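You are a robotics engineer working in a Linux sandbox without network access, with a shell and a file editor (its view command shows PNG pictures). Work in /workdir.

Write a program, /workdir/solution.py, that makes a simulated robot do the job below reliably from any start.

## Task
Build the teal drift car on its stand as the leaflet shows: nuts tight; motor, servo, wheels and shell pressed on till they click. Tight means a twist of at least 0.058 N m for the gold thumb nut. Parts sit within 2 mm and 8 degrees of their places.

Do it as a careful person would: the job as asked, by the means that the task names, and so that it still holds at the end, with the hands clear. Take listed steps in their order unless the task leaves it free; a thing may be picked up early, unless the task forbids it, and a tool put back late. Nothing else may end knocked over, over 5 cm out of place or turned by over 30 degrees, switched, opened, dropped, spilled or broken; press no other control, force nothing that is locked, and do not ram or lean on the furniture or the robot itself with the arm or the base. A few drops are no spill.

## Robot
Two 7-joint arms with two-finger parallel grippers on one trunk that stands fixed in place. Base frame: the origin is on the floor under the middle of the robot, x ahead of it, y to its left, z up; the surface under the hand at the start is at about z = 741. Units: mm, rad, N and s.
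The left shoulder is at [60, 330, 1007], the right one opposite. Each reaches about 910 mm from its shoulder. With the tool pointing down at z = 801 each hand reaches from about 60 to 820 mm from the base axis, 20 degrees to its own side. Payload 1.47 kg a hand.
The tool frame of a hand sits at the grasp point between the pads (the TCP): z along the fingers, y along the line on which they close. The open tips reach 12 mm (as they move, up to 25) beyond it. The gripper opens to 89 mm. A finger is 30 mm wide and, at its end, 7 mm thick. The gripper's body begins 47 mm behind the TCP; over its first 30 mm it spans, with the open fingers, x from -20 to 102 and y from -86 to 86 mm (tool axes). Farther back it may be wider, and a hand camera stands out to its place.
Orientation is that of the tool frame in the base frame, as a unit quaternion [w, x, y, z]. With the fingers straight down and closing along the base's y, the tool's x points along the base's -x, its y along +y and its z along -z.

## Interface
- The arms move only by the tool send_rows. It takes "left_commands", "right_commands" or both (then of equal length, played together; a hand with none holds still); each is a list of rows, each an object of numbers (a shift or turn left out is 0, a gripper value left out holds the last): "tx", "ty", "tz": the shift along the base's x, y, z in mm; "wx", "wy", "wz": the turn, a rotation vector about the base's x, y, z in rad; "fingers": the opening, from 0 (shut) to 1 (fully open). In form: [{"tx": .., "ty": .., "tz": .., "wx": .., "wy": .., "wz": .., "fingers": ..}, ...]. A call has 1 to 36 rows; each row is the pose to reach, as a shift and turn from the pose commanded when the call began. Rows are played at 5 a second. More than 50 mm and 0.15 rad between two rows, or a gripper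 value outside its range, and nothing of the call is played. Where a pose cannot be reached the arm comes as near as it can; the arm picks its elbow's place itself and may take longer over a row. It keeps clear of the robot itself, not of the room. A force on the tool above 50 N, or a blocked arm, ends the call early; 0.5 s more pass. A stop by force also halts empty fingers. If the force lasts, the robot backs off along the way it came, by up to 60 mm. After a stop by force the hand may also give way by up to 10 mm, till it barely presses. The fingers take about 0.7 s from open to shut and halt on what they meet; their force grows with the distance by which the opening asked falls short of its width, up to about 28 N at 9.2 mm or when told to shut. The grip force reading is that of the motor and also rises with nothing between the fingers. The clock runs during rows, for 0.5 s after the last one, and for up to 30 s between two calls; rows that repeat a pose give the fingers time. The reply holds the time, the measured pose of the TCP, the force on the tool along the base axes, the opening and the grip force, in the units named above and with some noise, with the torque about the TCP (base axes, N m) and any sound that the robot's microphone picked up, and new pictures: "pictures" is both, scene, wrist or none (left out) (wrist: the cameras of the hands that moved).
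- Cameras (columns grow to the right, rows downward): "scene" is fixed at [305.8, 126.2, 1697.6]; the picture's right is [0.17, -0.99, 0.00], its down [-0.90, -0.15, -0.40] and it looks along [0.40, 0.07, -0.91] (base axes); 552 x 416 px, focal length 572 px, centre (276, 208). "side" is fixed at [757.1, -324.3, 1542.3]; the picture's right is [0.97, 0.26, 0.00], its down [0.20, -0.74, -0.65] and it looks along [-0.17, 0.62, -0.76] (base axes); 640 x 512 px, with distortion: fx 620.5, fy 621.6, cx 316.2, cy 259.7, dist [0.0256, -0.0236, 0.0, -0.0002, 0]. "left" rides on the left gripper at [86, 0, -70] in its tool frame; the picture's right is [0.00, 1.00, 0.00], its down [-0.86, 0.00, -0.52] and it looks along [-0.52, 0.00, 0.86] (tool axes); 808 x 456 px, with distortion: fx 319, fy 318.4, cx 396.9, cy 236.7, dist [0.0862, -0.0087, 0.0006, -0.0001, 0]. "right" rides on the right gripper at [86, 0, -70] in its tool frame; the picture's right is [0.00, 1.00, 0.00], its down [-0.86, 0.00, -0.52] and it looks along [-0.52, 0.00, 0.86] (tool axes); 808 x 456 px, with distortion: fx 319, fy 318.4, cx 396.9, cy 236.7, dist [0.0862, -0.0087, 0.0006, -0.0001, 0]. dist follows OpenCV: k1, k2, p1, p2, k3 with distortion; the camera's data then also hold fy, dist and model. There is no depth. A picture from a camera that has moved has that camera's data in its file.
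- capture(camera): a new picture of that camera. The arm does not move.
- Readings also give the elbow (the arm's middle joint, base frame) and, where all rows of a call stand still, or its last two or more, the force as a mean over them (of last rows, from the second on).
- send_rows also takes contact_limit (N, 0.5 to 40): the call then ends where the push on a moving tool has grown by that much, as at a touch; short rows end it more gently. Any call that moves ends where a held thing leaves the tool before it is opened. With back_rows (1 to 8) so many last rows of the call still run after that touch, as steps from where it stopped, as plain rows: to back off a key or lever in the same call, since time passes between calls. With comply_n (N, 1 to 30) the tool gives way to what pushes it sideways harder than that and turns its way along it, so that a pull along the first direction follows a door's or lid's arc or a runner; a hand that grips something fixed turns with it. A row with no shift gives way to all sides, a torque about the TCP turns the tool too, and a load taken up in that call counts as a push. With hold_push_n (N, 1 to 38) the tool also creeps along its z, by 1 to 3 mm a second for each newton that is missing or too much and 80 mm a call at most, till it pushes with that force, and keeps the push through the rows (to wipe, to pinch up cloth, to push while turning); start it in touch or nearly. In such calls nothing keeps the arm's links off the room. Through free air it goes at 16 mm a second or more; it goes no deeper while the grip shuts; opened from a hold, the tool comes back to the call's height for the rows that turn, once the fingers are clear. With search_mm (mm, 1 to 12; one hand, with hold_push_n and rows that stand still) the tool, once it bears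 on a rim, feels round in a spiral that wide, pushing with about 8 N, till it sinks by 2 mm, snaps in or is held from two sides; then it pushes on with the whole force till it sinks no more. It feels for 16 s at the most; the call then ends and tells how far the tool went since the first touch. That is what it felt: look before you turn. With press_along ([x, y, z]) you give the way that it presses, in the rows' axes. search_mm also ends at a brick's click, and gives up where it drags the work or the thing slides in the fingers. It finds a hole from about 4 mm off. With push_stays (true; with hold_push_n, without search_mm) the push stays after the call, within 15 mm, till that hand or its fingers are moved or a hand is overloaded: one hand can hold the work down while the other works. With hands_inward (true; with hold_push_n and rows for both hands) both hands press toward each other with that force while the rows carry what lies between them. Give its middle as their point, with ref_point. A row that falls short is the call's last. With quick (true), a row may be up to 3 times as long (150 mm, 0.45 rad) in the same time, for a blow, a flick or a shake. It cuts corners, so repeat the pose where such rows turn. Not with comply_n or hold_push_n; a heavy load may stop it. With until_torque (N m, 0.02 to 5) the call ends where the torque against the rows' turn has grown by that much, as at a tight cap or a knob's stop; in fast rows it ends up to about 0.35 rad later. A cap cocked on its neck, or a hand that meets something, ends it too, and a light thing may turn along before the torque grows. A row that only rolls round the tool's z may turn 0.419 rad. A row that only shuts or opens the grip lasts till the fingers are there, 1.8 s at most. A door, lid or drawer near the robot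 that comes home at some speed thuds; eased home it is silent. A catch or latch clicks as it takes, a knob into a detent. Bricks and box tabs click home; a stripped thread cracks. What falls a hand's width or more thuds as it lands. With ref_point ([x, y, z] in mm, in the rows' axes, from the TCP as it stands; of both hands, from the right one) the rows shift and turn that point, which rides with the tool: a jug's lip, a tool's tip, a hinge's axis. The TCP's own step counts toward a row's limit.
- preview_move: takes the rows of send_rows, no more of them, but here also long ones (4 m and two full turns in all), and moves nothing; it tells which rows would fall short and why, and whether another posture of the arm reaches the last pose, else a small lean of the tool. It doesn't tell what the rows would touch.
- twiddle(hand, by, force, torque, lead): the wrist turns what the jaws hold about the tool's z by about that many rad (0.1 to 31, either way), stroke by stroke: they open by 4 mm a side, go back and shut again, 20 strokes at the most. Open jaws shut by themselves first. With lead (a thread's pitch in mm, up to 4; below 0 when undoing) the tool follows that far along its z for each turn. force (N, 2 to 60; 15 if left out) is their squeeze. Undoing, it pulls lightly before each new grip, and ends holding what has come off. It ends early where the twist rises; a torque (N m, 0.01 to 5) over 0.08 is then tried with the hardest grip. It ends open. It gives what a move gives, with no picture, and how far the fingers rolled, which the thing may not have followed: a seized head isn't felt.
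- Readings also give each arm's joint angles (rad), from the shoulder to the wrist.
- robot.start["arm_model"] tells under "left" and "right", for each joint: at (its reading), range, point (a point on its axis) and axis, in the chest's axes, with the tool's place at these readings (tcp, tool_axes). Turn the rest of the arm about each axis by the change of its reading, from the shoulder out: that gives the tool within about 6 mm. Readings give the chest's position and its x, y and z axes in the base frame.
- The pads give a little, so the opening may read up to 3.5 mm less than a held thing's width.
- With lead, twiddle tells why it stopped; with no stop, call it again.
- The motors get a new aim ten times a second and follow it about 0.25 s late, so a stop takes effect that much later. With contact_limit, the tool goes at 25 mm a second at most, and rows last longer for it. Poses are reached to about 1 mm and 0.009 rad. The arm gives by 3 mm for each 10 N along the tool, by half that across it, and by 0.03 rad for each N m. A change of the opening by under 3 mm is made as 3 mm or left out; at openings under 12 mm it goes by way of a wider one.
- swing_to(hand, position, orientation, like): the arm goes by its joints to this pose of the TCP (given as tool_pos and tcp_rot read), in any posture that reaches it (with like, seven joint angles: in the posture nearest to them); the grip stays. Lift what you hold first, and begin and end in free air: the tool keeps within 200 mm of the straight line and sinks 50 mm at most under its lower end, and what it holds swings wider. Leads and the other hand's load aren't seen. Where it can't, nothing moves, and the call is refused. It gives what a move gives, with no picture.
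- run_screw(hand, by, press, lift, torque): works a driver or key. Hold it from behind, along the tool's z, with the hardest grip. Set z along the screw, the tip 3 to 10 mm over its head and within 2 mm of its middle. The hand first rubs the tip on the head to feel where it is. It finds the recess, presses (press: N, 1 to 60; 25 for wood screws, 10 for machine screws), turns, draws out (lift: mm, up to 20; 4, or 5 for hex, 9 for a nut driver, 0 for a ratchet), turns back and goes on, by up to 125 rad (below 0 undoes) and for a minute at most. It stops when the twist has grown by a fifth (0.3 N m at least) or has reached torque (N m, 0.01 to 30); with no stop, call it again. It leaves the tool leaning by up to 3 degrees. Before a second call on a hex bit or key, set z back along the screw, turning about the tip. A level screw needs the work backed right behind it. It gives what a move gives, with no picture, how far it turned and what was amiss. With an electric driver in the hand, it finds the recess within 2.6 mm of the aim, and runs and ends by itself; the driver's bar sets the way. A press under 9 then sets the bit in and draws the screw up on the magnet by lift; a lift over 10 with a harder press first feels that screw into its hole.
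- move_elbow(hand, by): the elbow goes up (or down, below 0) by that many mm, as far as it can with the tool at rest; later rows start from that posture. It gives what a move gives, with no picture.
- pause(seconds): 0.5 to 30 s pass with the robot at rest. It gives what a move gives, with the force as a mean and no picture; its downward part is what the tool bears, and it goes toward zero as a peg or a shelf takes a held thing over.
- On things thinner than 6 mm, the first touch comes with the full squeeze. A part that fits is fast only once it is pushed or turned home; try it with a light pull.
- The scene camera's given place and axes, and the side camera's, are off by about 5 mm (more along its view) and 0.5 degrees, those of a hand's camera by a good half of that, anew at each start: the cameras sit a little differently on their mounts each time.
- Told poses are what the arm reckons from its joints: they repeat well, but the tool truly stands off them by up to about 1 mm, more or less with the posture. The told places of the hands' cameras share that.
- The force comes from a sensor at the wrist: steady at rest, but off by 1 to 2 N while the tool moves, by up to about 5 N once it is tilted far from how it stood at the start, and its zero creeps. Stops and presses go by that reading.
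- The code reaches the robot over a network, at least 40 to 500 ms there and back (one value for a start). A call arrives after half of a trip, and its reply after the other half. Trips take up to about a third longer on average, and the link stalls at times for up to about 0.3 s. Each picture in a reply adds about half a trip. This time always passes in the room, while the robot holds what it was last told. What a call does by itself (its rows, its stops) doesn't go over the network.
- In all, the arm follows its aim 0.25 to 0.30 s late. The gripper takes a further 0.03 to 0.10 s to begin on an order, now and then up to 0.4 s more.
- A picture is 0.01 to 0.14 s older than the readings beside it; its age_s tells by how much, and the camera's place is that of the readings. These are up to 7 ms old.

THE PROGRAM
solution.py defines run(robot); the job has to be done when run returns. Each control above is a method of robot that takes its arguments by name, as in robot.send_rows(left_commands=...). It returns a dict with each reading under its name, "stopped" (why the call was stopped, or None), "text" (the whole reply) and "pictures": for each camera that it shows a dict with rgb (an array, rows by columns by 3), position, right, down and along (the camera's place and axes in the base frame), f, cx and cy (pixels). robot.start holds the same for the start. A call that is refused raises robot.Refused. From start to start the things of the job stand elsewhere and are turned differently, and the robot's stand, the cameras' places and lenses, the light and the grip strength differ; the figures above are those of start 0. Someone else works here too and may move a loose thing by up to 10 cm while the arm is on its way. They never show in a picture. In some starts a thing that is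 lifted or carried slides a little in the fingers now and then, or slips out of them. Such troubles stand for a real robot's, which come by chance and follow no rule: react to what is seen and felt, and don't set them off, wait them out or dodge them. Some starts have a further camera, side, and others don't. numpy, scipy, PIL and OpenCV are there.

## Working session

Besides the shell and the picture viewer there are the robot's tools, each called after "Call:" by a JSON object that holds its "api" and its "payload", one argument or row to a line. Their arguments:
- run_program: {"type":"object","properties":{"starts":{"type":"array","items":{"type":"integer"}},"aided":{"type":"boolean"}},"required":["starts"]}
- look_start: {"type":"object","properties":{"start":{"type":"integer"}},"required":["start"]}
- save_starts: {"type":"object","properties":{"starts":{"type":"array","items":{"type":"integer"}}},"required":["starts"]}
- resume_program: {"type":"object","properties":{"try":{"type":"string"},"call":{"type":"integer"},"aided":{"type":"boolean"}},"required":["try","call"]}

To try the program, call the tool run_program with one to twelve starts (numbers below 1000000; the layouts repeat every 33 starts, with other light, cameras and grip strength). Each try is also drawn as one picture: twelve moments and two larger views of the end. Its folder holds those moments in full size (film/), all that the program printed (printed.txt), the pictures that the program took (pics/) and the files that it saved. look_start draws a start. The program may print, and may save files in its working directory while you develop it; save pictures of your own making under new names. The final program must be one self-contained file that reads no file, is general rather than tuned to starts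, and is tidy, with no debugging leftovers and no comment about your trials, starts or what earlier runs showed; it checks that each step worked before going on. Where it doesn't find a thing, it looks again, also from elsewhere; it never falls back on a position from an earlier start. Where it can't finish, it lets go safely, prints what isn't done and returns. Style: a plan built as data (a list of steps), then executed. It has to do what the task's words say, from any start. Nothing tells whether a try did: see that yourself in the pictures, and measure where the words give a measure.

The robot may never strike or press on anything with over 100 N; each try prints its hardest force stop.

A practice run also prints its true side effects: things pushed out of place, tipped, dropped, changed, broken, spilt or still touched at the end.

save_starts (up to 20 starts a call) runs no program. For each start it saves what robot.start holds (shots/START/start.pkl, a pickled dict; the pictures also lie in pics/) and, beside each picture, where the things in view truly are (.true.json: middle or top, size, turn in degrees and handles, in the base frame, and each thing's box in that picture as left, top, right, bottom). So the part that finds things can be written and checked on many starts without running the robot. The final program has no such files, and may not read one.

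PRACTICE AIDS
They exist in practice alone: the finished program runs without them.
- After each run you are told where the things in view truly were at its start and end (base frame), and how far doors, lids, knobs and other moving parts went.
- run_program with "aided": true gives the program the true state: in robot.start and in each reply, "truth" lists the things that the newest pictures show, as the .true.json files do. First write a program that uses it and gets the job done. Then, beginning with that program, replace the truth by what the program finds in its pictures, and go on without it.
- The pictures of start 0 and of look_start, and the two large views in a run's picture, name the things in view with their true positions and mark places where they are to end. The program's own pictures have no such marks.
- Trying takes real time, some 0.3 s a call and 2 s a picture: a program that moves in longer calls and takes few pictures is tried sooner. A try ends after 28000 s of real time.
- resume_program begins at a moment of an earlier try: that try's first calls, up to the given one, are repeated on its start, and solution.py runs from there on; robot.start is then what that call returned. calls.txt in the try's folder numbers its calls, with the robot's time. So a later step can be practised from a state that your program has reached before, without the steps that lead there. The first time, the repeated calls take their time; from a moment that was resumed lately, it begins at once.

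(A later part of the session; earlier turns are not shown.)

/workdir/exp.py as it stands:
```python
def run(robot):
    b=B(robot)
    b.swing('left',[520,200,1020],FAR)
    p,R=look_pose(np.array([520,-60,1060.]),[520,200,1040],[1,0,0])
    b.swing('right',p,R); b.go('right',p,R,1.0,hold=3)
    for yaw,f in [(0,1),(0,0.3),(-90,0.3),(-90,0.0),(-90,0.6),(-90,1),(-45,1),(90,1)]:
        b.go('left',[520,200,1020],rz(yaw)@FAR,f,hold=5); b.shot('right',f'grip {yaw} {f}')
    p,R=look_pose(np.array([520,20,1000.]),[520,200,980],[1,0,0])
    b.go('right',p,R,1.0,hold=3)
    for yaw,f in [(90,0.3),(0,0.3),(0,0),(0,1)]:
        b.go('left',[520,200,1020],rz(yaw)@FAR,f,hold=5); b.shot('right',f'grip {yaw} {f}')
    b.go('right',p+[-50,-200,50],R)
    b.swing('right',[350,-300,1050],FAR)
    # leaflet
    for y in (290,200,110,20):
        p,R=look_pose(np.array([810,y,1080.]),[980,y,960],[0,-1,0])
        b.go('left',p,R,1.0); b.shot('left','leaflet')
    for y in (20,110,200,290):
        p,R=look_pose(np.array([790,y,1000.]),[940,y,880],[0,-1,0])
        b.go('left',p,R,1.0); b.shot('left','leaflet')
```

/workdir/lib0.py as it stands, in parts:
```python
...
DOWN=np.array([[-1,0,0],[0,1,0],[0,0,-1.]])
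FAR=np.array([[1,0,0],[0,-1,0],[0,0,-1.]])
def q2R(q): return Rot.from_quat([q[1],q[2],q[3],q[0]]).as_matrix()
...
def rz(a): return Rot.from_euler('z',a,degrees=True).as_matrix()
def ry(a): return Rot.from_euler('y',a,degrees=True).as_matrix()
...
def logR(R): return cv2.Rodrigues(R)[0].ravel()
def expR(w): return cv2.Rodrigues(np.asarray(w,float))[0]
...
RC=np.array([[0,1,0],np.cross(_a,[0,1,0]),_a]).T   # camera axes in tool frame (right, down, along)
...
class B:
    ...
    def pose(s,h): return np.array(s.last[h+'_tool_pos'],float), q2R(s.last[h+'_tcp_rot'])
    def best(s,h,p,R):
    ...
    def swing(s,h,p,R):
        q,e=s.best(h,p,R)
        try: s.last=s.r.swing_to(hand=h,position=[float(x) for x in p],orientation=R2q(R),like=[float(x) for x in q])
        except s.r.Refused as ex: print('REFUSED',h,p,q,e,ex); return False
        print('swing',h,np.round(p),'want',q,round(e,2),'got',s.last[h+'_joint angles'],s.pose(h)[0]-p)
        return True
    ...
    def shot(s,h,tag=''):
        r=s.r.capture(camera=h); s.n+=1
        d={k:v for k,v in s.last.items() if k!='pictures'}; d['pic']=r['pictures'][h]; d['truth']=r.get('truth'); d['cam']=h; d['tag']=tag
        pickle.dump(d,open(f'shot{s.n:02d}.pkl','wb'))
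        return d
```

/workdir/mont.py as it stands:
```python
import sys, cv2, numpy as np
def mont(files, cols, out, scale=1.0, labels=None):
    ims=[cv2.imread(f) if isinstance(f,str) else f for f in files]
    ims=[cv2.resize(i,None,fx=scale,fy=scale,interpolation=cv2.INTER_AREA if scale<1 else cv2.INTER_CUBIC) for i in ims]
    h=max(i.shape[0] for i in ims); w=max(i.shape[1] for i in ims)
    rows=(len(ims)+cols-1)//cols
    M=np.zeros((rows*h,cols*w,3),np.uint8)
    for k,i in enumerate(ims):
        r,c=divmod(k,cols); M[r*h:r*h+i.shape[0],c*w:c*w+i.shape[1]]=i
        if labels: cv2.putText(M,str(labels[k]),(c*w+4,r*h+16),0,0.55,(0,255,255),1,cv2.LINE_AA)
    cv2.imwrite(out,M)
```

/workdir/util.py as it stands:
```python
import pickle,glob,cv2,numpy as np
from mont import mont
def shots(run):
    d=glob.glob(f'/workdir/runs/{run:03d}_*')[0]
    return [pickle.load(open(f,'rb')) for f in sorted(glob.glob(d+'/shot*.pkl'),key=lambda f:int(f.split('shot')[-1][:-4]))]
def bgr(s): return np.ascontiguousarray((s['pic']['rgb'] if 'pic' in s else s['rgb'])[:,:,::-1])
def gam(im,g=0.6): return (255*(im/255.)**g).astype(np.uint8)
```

View /workdir/v/m.png

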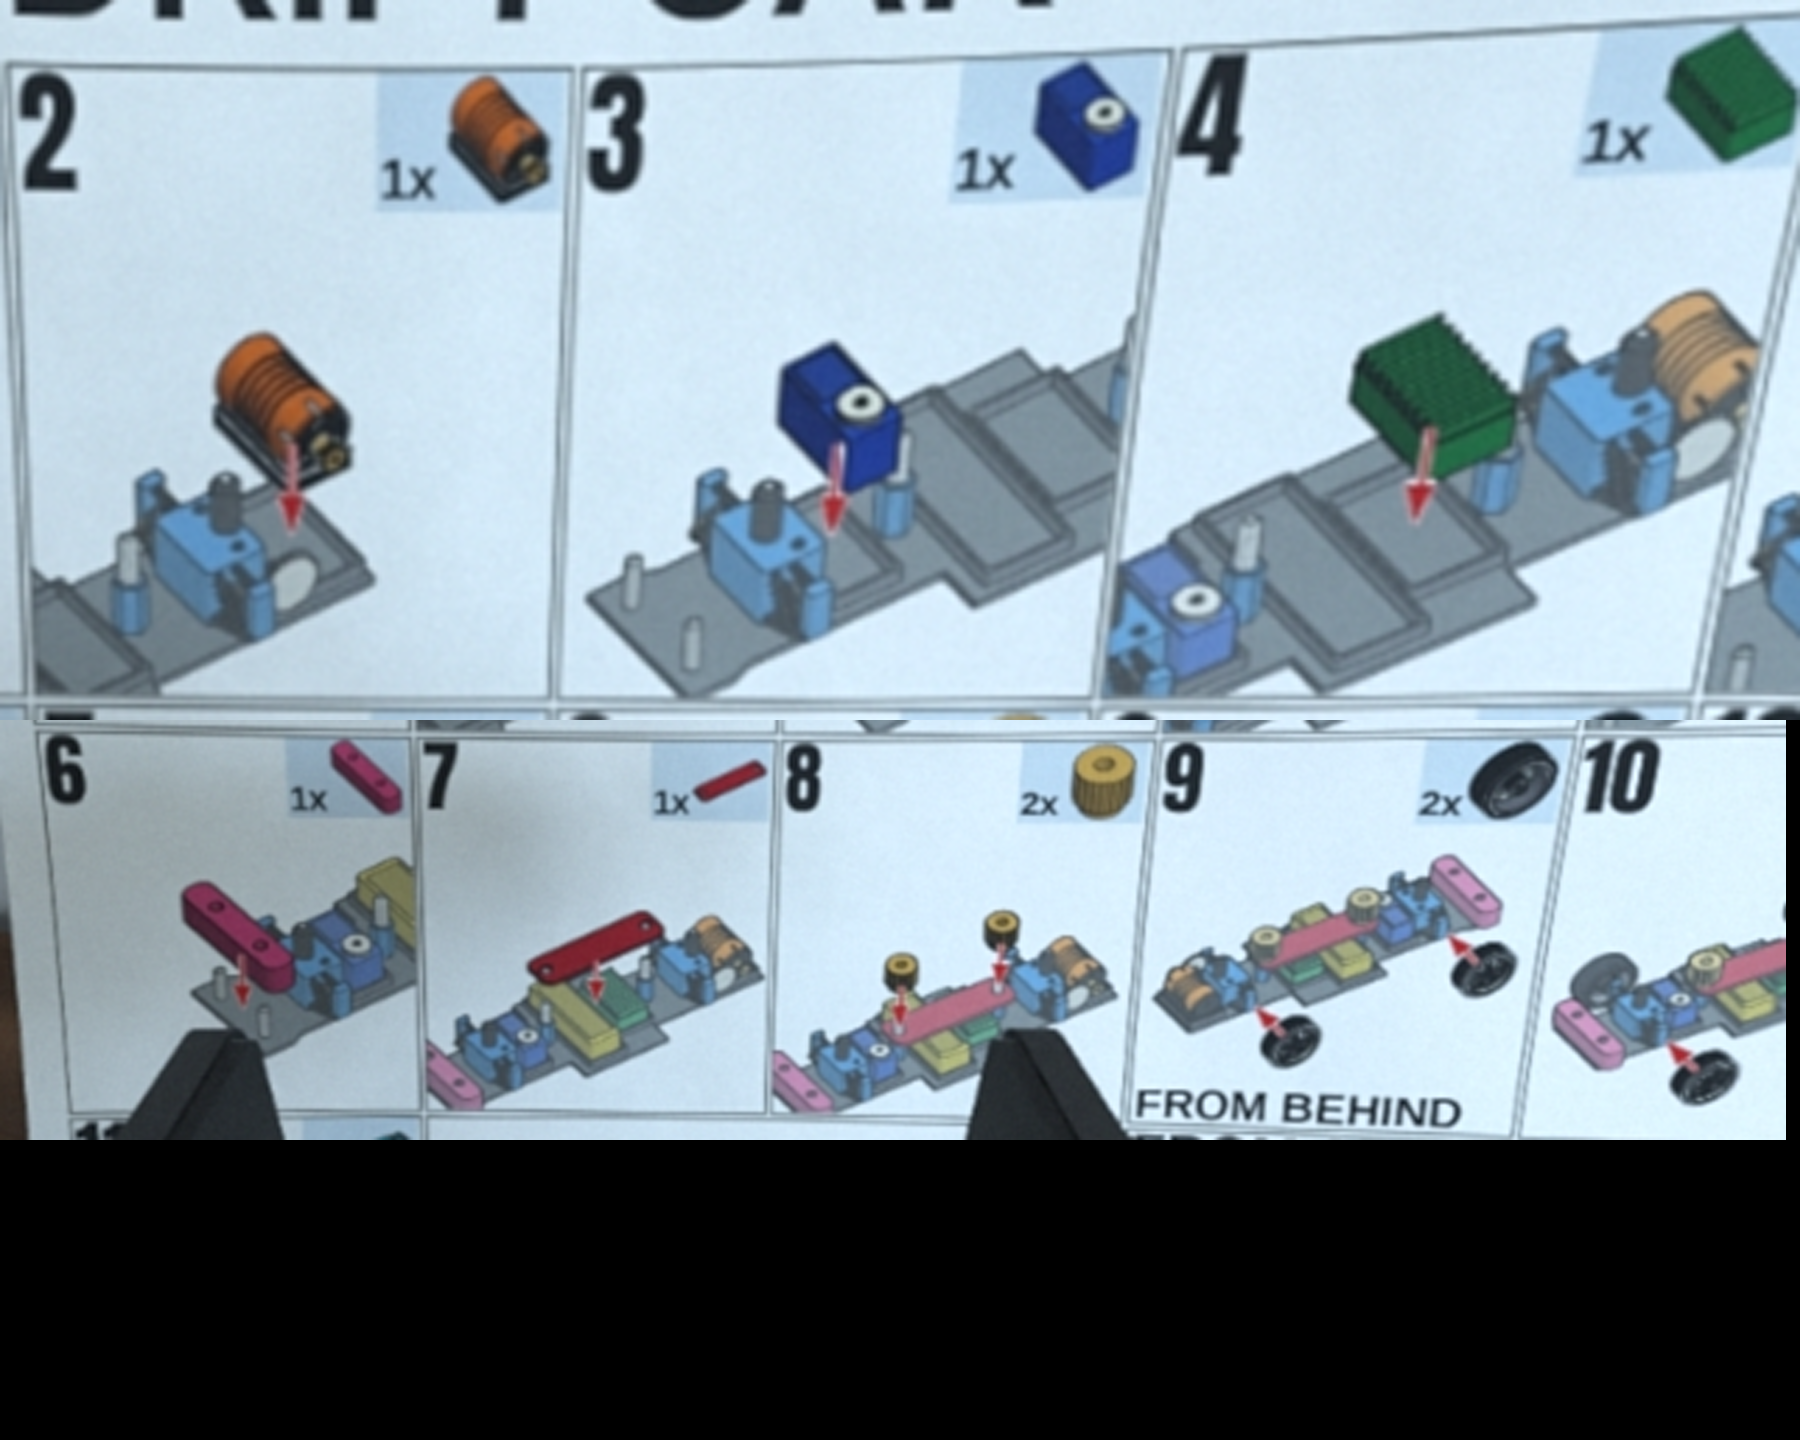

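```bash
cd /workdir
python3 - <<'E'
import pickle,numpy as np,cv2
for s in range(33):
    st=pickle.load(open(f'shots/{s}/start.pkl','rb')); o=[]
    for h in ('left','right'):
        g=st['pictures'][h]['rgb'].astype(np.float32).mean(2)
        gx=cv2.Sobel(g,cv2.CV_32F,1,0)/8
        roi=g[310:400,150:650]; m=np.percentile(abs(gx[310:400,150:650]),99.7)/ (np.percentile(roi,97)-np.percentile(roi,5))
        n=np.median(abs(g-cv2.GaussianBlur(g,(0,0),1.5))[:80])
        o+=[round(float(m),3),round(float(n),2),int(np.percentile(g,90))]
    print(s,o)
E
```

```text
0 [0.355, 0.72, 132, 0.379, 1.36, 155]
1 [0.324, 0.72, 209, 0.261, 0.77, 168]
2 [0.337, 0.37, 130, 0.395, 0.86, 132]
3 [0.314, 1.37, 149, 0.257, 0.51, 157]
4 [0.392, 0.6, 148, 0.371, 1.38, 151]
5 [0.412, 0.63, 132, 0.27, 0.9, 136]
6 [0.374, 0.67, 149, 0.316, 0.38, 155]
7 [0.367, 0.98, 169, 0.296, 0.87, 147]
8 [0.31, 1.07, 184, 0.262, 0.84, 190]
9 [0.434, 0.63, 176, 0.298, 0.41, 159]
10 [0.338, 1.4, 132, 0.471, 0.86, 120]
11 [0.311, 0.71, 188, 0.292, 1.22, 189]
12 [0.287, 0.53, 177, 0.353, 0.53, 125]
13 [0.318, 0.47, 164, 0.388, 0.54, 135]
14 [0.24, 0.89, 150, 0.356, 0.4, 137]
15 [0.436, 0.5, 174, 0.419, 0.88, 167]
16 [0.425, 0.5, 135, 0.355, 1.08, 148]
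17 [0.416, 0.46, 147, 0.392, 0.46, 122]
18 [0.302, 0.38, 129, 0.295, 0.88, 141]
19 [0.372, 0.61, 151, 0.491, 0.72, 120]
20 [0.336, 1.33, 172, 0.323, 0.62, 170]
21 [0.328, 0.65, 150, 0.332, 1.07, 138]
22 [0.3, 0.47, 186, 0.384, 0.48, 146]
23 [0.346, 1.16, 129, 0.359, 0.57, 152]
24 [0.39, 0.86, 169, 0.346, 0.78, 123]
25 [0.344, 0.4, 173, 0.368, 0.52, 155]
26 [0.399, 0.52, 196, 0.311, 0.72, 171]
27 [0.278, 0.63, 174, 0.351, 1.39, 158]
28 [0.332, 0.44, 129, 0.286, 0.45, 110]
29 [0.281, 0.62, 164, 0.429, 0.58, 142]
30 [0.349, 1.34, 146, 0.261, 0.47, 116]
31 [0.287, 1.14, 150, 0.352, 0.44, 129]
32 [0.308, 0.56, 140, 0.309, 1.39, 132]
```

```bash
cd /workdir; cat >> lib0.py <<'E'
def split(R,h,p):
    z=R[:,2]; ax=np.cross([0,0,-1.],z); n=np.linalg.norm(ax)
    t=ax/n*np.arctan2(n,-z[2]) if n>1e-9 else np.zeros(3)
    x=(expR(t).T@R)[:,0]; yaw=np.arctan2(x[1],x[0])
    az=np.arctan2(p[1]-(330 if h=='left' else -330),p[0]-60)
    return t,az+(yaw-az+np.pi)%(2*np.pi)-np.pi
def join(t,yaw): return expR(t)@expR([0,0,yaw])@FAR
def move(s,h,p,R,f=None,hold=1,quiet=False,**kw):
    p=np.array(p,float); p0,R0=s.pose(h); t0,y0=split(R0,h,p0); t1,y1=split(R,h,p)
    n=int(max(1,np.ceil(np.linalg.norm(p-p0)/45),np.ceil((np.linalg.norm(t1-t0)+abs(y1-y0))/0.14)))
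    P=[(p0+(p-p0)*k/n,join(t0+(t1-t0)*k/n,y0+(y1-y0)*k/n)) for k in list(range(1,n+1))+[n]*hold]
    while P:
        m=len(P) if len(P)<=20 else 18
        C,P=P[:m],P[m:]; p0,R0=s.pose(h); rows=[]
        for a,Ra in C:
            r=dict(zip(['tx','ty','tz','wx','wy','wz'],[float(x) for x in np.r_[a-p0,Rot.from_matrix(Ra@R0.T).as_rotvec()]]))
            if f is not None: r['fingers']=f
            rows.append(r)
        s.last=s.r.send_rows(**{h+'_commands':rows},**kw)
        if s.last['stopped']: break
    p1,R1=s.pose(h); e=np.linalg.norm(Rot.from_matrix(R@R1.T).as_rotvec())
    if not quiet or s.last['stopped'] or np.linalg.norm(p1-p)>3 or e>.03:
        print('move',h,np.round(p),'err',np.round(p1-p,1),round(e,3),s.last['stopped'],s.last[h+'_joint angles'],s.last[h+'_wrist_force'],s.last[h+'_gripper_width'])
    return s.last
B.move=move
def truth(st,name): return [t for t in st['truth'] if name in t['name']]
E
cat > exp.py <<'E'
def run(robot):
    b=B(robot); C=np.array([655,125,0.])
    print(type(robot.start['truth']), str(robot.start['truth'])[:300])
    b.swing('right',[350,-350,1050],FAR)
    b.swing('left',[600,150,1020],FAR)
    def view(dx,dy,z,yaw,tilt=0,via=True,tag='ch'):
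        R=rz(yaw)@ry(tilt)@FAR; p=C+[dx,dy,z]
        q,e=b.best('left',p,R)
        if e>1: print('skip',dx,dy,z,yaw,tilt); return
        if via:
            p0,R0=b.pose('left'); b.move('left',[p0[0],p0[1],max(p0[2],890)],R0,quiet=True,hold=0); b.move('left',[p[0],p[1],max(p[2],890)],R,1.0,quiet=True,hold=0)
        b.move('left',p,R,1.0,quiet=True,hold=3); b.shot('left',f'{tag} {dx} {dy} {z} {yaw} {tilt}')
    view(0,0,950,0); view(0,0,870,0); view(-60,0,860,0,via=False); view(-115,0,815,0); 
    for yaw,sg in ((90,1),(-90,-1)):
        for dx in (-50,0,50): view(dx,-65*sg,815,yaw,via=dx==-50)
        for dx in (50,0,-50): view(dx,0,860,yaw,via=dx==50)
        for dx in (-40,40): view(dx,0,862,yaw,40,via=dx==-40)
        view(0,0,870,yaw/2); view(0,0,870,yaw*1.5)
    view(0,0,870,160); view(60,0,865,160,25); view(-30,0,865,160,40); view(40,0,865,0,30)
    view(0,0,950,90); view(0,0,950,-90)
    for t in robot.start['truth']:
        if any(k in t['name'] for k in ('motor','servo','controller','battery','bumper','top deck')):
            c=np.array(t['centre'])-C
            for yaw,tilt in ((0,0),(90,25)):
                d=rz(yaw)@[-25,0,0]
                view(round(c[0]+d[0]),round(c[1]+d[1]),800 if np.hypot(c[0],c[1])>190 else 815,yaw,tilt if np.hypot(c[0],c[1])>190 else 0,tag=t['name'].split()[-1])
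E
python3 - <<'E'
import json,glob
T={}
for f in glob.glob(f'/workdir/shots/9/pics/*.true.json'):
    for t in json.load(open(f))['things']: T[(t['name'],tuple(t['centre']))]=t['yaw']
for k in T.items(): print(k)
E
cat lib0.py exp.py > solution.py
```

```text
(('green speed controller', (702.0, 273.0, 747.0)), 139.0)
(('yellow battery', (499.0, 123.0, 747.0)), -172.0)
(('pink foam bumper', (636.0, 335.0, 747.0)), -65.0)
(('red top deck', (761.0, -12.0, 754.0)), -64.0)
(('orange kit motor', (627.0, 402.0, 750.0)), -14.0)
(('blue steering servo', (564.0, 247.0, 749.0)), -1.0)
(('gold thumb nut', (465.0, 87.0, 746.0)), 121.0)
(('gold thumb nut', (772.0, 61.0, 748.0)), 174.0)
(('white-spoked kit wheel', (626.0, 185.0, 758.0)), 4.0)
(('white-spoked kit wheel', (670.0, 187.0, 758.0)), 4.0)
(('white-spoked kit wheel', (547.0, 29.0, 758.0)), -171.0)
(('white-spoked kit wheel', (590.0, 36.0, 758.0)), -171.0)
(('teal body shell', (669.0, -159.0, 764.0)), -155.0)
(('green start lamp', (540.0, -340.0, 755.0)), -81.0)
(('red start lamp', (608.0, -310.0, 755.0)), -84.0)
(('wheel rack', (568.0, 32.0, 746.0)), -81.0)
```

```bash
cd /workdir; sed -i 's/for yaw,tilt in ((0,0),(90,25)):/for yaw,tilt in ((0,0),(-90,25)):/' exp.py; cat lib0.py exp.py > solution.py
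```

```text
(no output)
```

Call:
{"api": "run_program", "payload": {
  "starts": [9],
  "aided": true
}}

```text
start 9: the program crashed; ended at 122 s after 84 calls; force stops 0; side effects: none; picture: runs/005_start9/film.png
truly, at the start (base frame, mm): green speed controller middle [702.0, 273.0, 747.0], turned 139.0 degrees; yellow battery middle [499.0, 123.0, 747.0], turned -172.0 degrees; pink foam bumper middle [636.0, 335.0, 747.0], turned -65.0 degrees; red top deck middle [761.0, -12.0, 754.0], turned -64.0 degrees; orange kit motor middle [627.0, 402.0, 750.0], turned -14.0 degrees; blue steering servo middle [564.0, 247.0, 749.0], turned -1.0 degrees; gold thumb nut middle [465.0, 87.0, 746.0], turned 121.0 degrees; gold thumb nut middle [772.0, 61.0, 748.0], turned 174.0 degrees; white-spoked kit wheel middle [626.0, 185.0, 758.0], turned 4.0 degrees; white-spoked kit wheel middle [670.0, 187.0, 758.0], turned 4.0 degrees; white-spoked kit wheel middle [547.0, 29.0, 758.0], turned -171.0 degrees; white-spoked kit wheel middle [590.0, 36.0, 758.0], turned -171.0 degrees; teal body shell middle [669.0, -159.0, 764.0], turned -155.0 degrees; green start lamp middle [540.0, -340.0, 755.0], turned -81.0 degrees; red start lamp middle [608.0, -310.0, 755.0], turned -84.0 degrees; wheel rack middle [568.0, 32.0, 746.0], turned -81.0 degrees
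truly, at the end (base frame, mm): green speed controller middle [702.0, 273.0, 747.0], turned 139.0 degrees; yellow battery middle [499.0, 123.0, 747.0], turned -172.0 degrees; pink foam bumper middle [636.0, 335.0, 747.0], turned -65.0 degrees; red top deck middle [761.0, -12.0, 754.0], turned -64.0 degrees; orange kit motor middle [627.0, 402.0, 750.0], turned -14.0 degrees; blue steering servo middle [564.0, 247.0, 749.0], turned -1.0 degrees; gold thumb nut middle [465.0, 87.0, 746.0], turned 121.0 degrees; gold thumb nut middle [772.0, 61.0, 748.0], turned 174.0 degrees; white-spoked kit wheel middle [626.0, 185.0, 758.0], turned 4.0 degrees; white-spoked kit wheel middle [670.0, 187.0, 758.0], turned 4.0 degrees; white-spoked kit wheel middle [547.0, 29.0, 758.0], turned -171.0 degrees; white-spoked kit wheel middle [590.0, 36.0, 758.0], turned -171.0 degrees; teal body shell middle [669.0, -159.0, 764.0], turned -155.0 degrees; kit chassis middle [655.0, 125.0, 810.0], turned -90.0 degrees; wheel rack middle [647.0, 186.0, 746.0], turned -86.0 degrees; wheel rack middle [568.0, 32.0, 746.0], turned -81.0 degrees
<class 'list'> [{'name': 'green speed controller', 'centre': [702.0, 273.0, 747.0], 'size': [26.0, 15.0, 11.0], 'yaw': 139.0, 'tilt': 0, 'foot_top_z': [742.0, 753.0]}, {'name': 'yellow battery', 'centre': [499.0, 123.0, 747.0], 'size': [43.0, 15.0, 11.0], 'yaw': -172.0, 'tilt': 0, 'foot_top_z': [742.0, 753.0]}, {'
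swing right [ 350 -350 1050] want [-0.07 -0.65 -0.    2.37 -0.    1.42 -0.07] 0.0 got [-0.063, -0.651, -0.007, 2.372, 0.0, 1.421, -0.066] [-0.4 -0.3  0.3]
swing left [ 600  150 1020] want [ 0.32  0.32 -0.    1.48  0.    1.34  0.32] 0.0 got [0.316, 0.319, 0.009, 1.478, -0.003, 1.342, 0.323] [ 0.  -0.3 -0.1]
skip 40 0 862 -90 40
skip 0 0 870 160 0
skip 60 0 865 160 25
skip 40 0 865 0 30
Traceback (most recent call last):
  File "solution.py", line 130, in run
    view(0,0,950,90); view(0,0,950,-90)
    ~~~~^^^^^^^^^^^^
  File "solution.py", line 121, in view
    p0,R0=b.pose('left'); b.move('left',[p0[0],p0[1],max(p0[2],890)],R0,quiet=True,hold=0); b.move('left',[p[0],p[1],max(p[2],890)],R,1.0,quiet=True,hold=0)
                                                                                            ~~~~~~^^^^^^^^^^^^^^^^^^^^^^^^^^^^^^^^^^^^^^^^^^^^^^^^^^^^^^^^^^
  File "solution.py", line 103, in move
    s.last=s.r.send_rows(**{h+'_commands':rows},**kw)
           ~~~~~~~~~~~~~^^^^^^^^^^^^^^^^^^^^^^^^^^^^^
Refused: row 1 steps farther than a row can; nothing moved
```

```bash
cd /workdir; python3 -c "
from util import *
S=shots(5); print(len(S)); print([ (i,s['tag']) for i,s in enumerate(S)])
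mont([gam(bgr(s),0.75) for s in S[:24]],4,'v/m.png',0.6,[f'{i} '+s['tag'] for i,s in enumerate(S[:24])])
from lib0 import *
for s in S:
    R=q2R(s['left_tcp_rot']);p=s['pic']; print(R.T@(p['position']-s['left_tool_pos']),1000*logR((R@RC).T@np.array([p['right'],p['down'],p['along']]).T),s['left_joint angles'])
"
```

```text
24
[(0, 'ch 0 0 950 0 0'), (1, 'ch 0 0 870 0 0'), (2, 'ch -60 0 860 0 0'), (3, 'ch -115 0 815 0 0'), (4, 'ch -50 -65 815 90 0'), (5, 'ch 0 -65 815 90 0'), (6, 'ch 50 -65 815 90 0'), (7, 'ch 50 0 860 90 0'), (8, 'ch 0 0 860 90 0'), (9, 'ch -50 0 860 90 0'), (10, 'ch -40 0 862 90 40'), (11, 'ch 40 0 862 90 40'), (12, 'ch 0 0 870 45.0 0'), (13, 'ch 0 0 870 135.0 0'), (14, 'ch -50 65 815 -90 0'), (15, 'ch 0 65 815 -90 0'), (16, 'ch 50 65 815 -90 0'), (17, 'ch 50 0 860 -90 0'), (18, 'ch 0 0 860 -90 0'), (19, 'ch -50 0 860 -90 0'), (20, 'ch -40 0 862 -90 40'), (21, 'ch 0 0 870 -45.0 0'), (22, 'ch 0 0 870 -135.0 0'), (23, 'ch -30 0 865 160 40')]
[ 86.4   -0.07 -69.6 ] [ 0.09 -0.1   0.06] [0.323, 0.574, 0.012, 1.299, -0.007, 1.269, 0.335]
[ 86.3   -0.07 -69.9 ] [ 0.22 -0.23  0.15] [0.321, 0.632, 0.014, 1.436, -0.009, 1.072, 0.335]
[ 86.6   -0.07 -69.7 ] [ 0.17 -0.08 -0.08] [0.346, 0.452, 0.023, 1.754, -0.012, 0.935, 0.372]
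[ 86.4   -0.07 -69.6 ] [0.   0.03 0.32] [0.37, 0.375, 0.037, 2.019, -0.021, 0.747, 0.417]
[ 86.7    0.44 -69.81] [-1.04 -0.76  1.98] [0.585, 0.637, -0.15, 1.606, 0.108, 0.909, 1.969]
[ 86.21   0.1  -69.67] [-0.11 -0.89  0.01] [0.525, 0.794, -0.145, 1.337, 0.126, 1.016, 1.929]
[ 86.2   -0.   -69.87] [ 0.11 -0.87  0.15] [0.464, 1.014, -0.14, 0.942, 0.131, 1.19, 1.913]
[ 86.6    0.2  -69.26] [-1.35 -0.48  0.79] [0.4, 0.852, -0.159, 1.101, 0.127, 1.197, 1.819]
[ 86.1   -0.1  -69.46] [-1.58 -0.71  0.61] [0.457, 0.651, -0.169, 1.445, 0.115, 1.056, 1.836]
[ 86.21   0.2  -69.41] [-0.47  0.86  1.17] [0.504, 0.483, -0.171, 1.71, 0.106, 0.953, 1.861]
[ 86.19   0.5  -69.97] [ 1.28 -1.84  0.5 ] [0.108, 0.487, 0.044, 1.812, 0.869, 0.942, 1.148]
[ 86.23   0.2  -69.61] [ 1.28 -1.84  0.52] [0.096, 0.744, 0.026, 1.4, 0.791, 1.066, 1.264]
[ 86.21  -0.21 -69.47] [-0.61  0.75  0.64] [0.422, 0.632, -0.122, 1.442, 0.084, 1.072, 1.066]
[ 86.37   0.04 -69.73] [ 1.74 -0.92 -0.17] [0.616, 0.668, -0.389, 1.428, 0.271, 1.098, 2.536]
[ 86.4    0.04 -69.7 ] [-0.59 -0.89  1.25] [0.058, 0.503, 0.218, 1.831, -0.143, 0.826, -1.222]
[ 86.3    0.14 -69.5 ] [-0.41 -1.22  1.26] [0.093, 0.648, 0.171, 1.588, -0.131, 0.92, -1.26]
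[ 86.2   -0.28 -69.7 ] [ 0.09 -0.06  0.88] [0.105, 0.822, 0.162, 1.29, -0.14, 1.035, -1.29]
[ 85.9    0.05 -69.4 ] [ 0.36 -0.61  0.7 ] [0.202, 0.853, 0.182, 1.105, -0.147, 1.199, -1.197]
[ 86.1   -0.01 -69.5 ] [ 0.58 -0.11  1.53] [0.185, 0.653, 0.197, 1.447, -0.136, 1.056, -1.155]
[ 86.1   -0.14 -69.9 ] [ 0.23 -0.45  1.44] [0.175, 0.489, 0.218, 1.712, -0.126, 0.953, -1.134]
[ 86.1   -0.35 -70.08] [ 1.13 -1.35 -0.67] [0.553, 0.845, 0.044, 1.175, -0.593, 1.569, -0.841]
[ 86.48  -0.17 -69.81] [ 1.06 -0.65  1.64] [0.25, 0.632, 0.112, 1.443, -0.077, 1.068, -0.414]
[ 86.27  -0.01 -69.71] [0.28 0.44 2.08] [0.051, 0.672, 0.387, 1.424, -0.267, 1.101, -1.874]
[ 86.5    0.14 -69.79] [ 0.06 -1.34 -0.58] [0.353, 0.368, 0.159, 2.168, 1.025, -0.168, 2.203]
```

View /workdir/v/m.png

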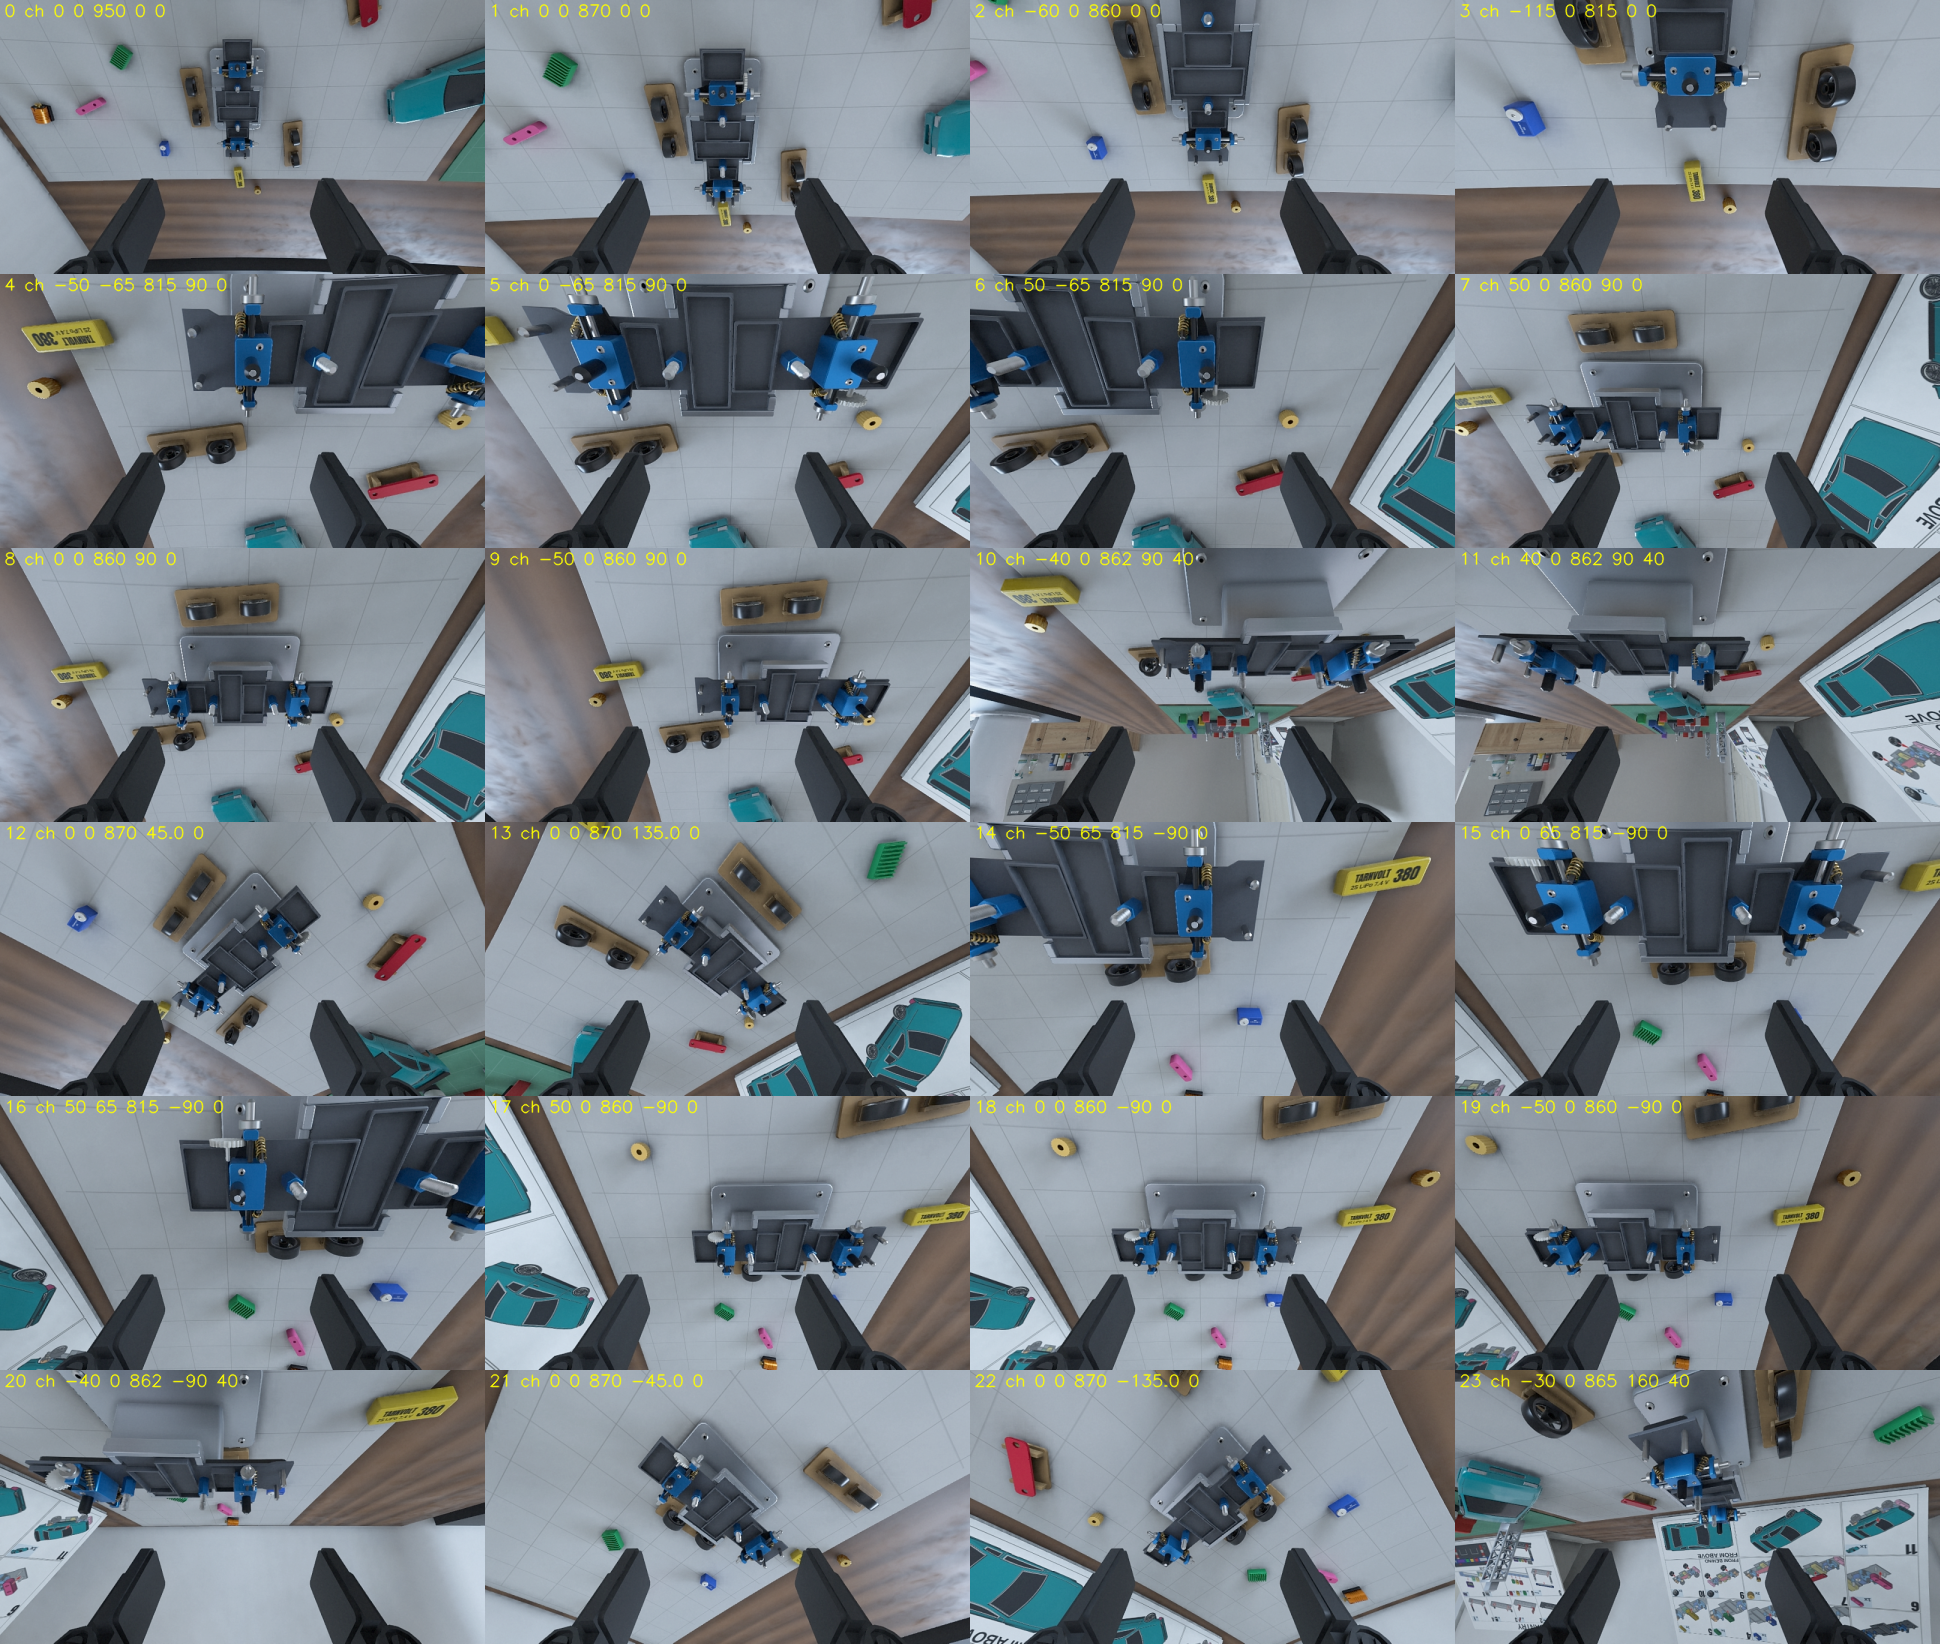

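```bash
cd /workdir; cat > cam0.py <<'E'
import numpy as np,cv2
from lib0 import *
from scipy.ndimage import map_coordinates as mc
class Cam:
    def __init__(s,p):
        s.rgb=p['rgb']; s.c=np.array(p['position'],float); M=np.array([p['right'],p['down'],p['along']]).T
        U,_,V=np.linalg.svd(M); s.R=U@V; s.f=np.array([p['f'],p.get('fy',p['f'])]); s.o=np.array([p['cx'],p['cy']]); s.d=np.array(p.get('dist',np.zeros(5)),float)
    def moved(s,x):
        c=Cam.__new__(Cam); c.__dict__=dict(s.__dict__); c.c=s.c+s.R@x[:3]; c.R=s.R@expR(np.array(x[3:6])/100); return c
    def proj(s,P):
        Q=(np.asarray(P,float)-s.c)@s.R; z=np.maximum(Q[...,2],1e-3); x=np.clip(Q[...,0]/z,-2,2); y=np.clip(Q[...,1]/z,-1.5,1.5); r=x*x+y*y
        k1,k2,p1,p2,k3=s.d; k=1+r*(k1+r*(k2+r*k3))
        return np.stack([x*k+2*p1*x*y+p2*(r+2*x*x),y*k+p1*(r+2*y*y)+2*p2*x*y],-1)*s.f+s.o
    def rays(s,uv):
        K=np.array([[s.f[0],0,s.o[0]],[0,s.f[1],s.o[1]],[0,0,1]])
        n=cv2.undistortPointsIter(np.asarray(uv,float).reshape(-1,1,2),K,s.d,None,None,(3,30,1e-9)).reshape(-1,2)
        return np.c_[n,np.ones(len(n))]@s.R.T
    def onz(s,uv,z):
        d=s.rays(uv); return s.c+d*((z-s.c[2])/d[:,2])[:,None]
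    def ortho(s,o,a,b,na,nb,res):
        i,j=np.meshgrid(np.arange(int(na*res))/res,np.arange(int(nb*res))/res)
        uv=s.proj(np.array(o)+i[...,None]*np.array(a)+j[...,None]*np.array(b)).astype(np.float32)
        return cv2.remap(np.ascontiguousarray(s.rgb[:,:,::-1]),uv[...,0],uv[...,1],cv2.INTER_CUBIC)
E
python3 -c "
from util import *
from cam0 import *
S=shots(5)
ims=[Cam(S[i]['pic']).ortho([400,400,742],[1,0,0],[0,-1,0],480,520,1.2) for i in (0,8,18)]
ims=[np.clip((i.astype(float)-100)*2.5,0,255).astype(np.uint8) for i in ims]
mont(ims,3,'v/m.png')
"
```

```text
(no output)
```

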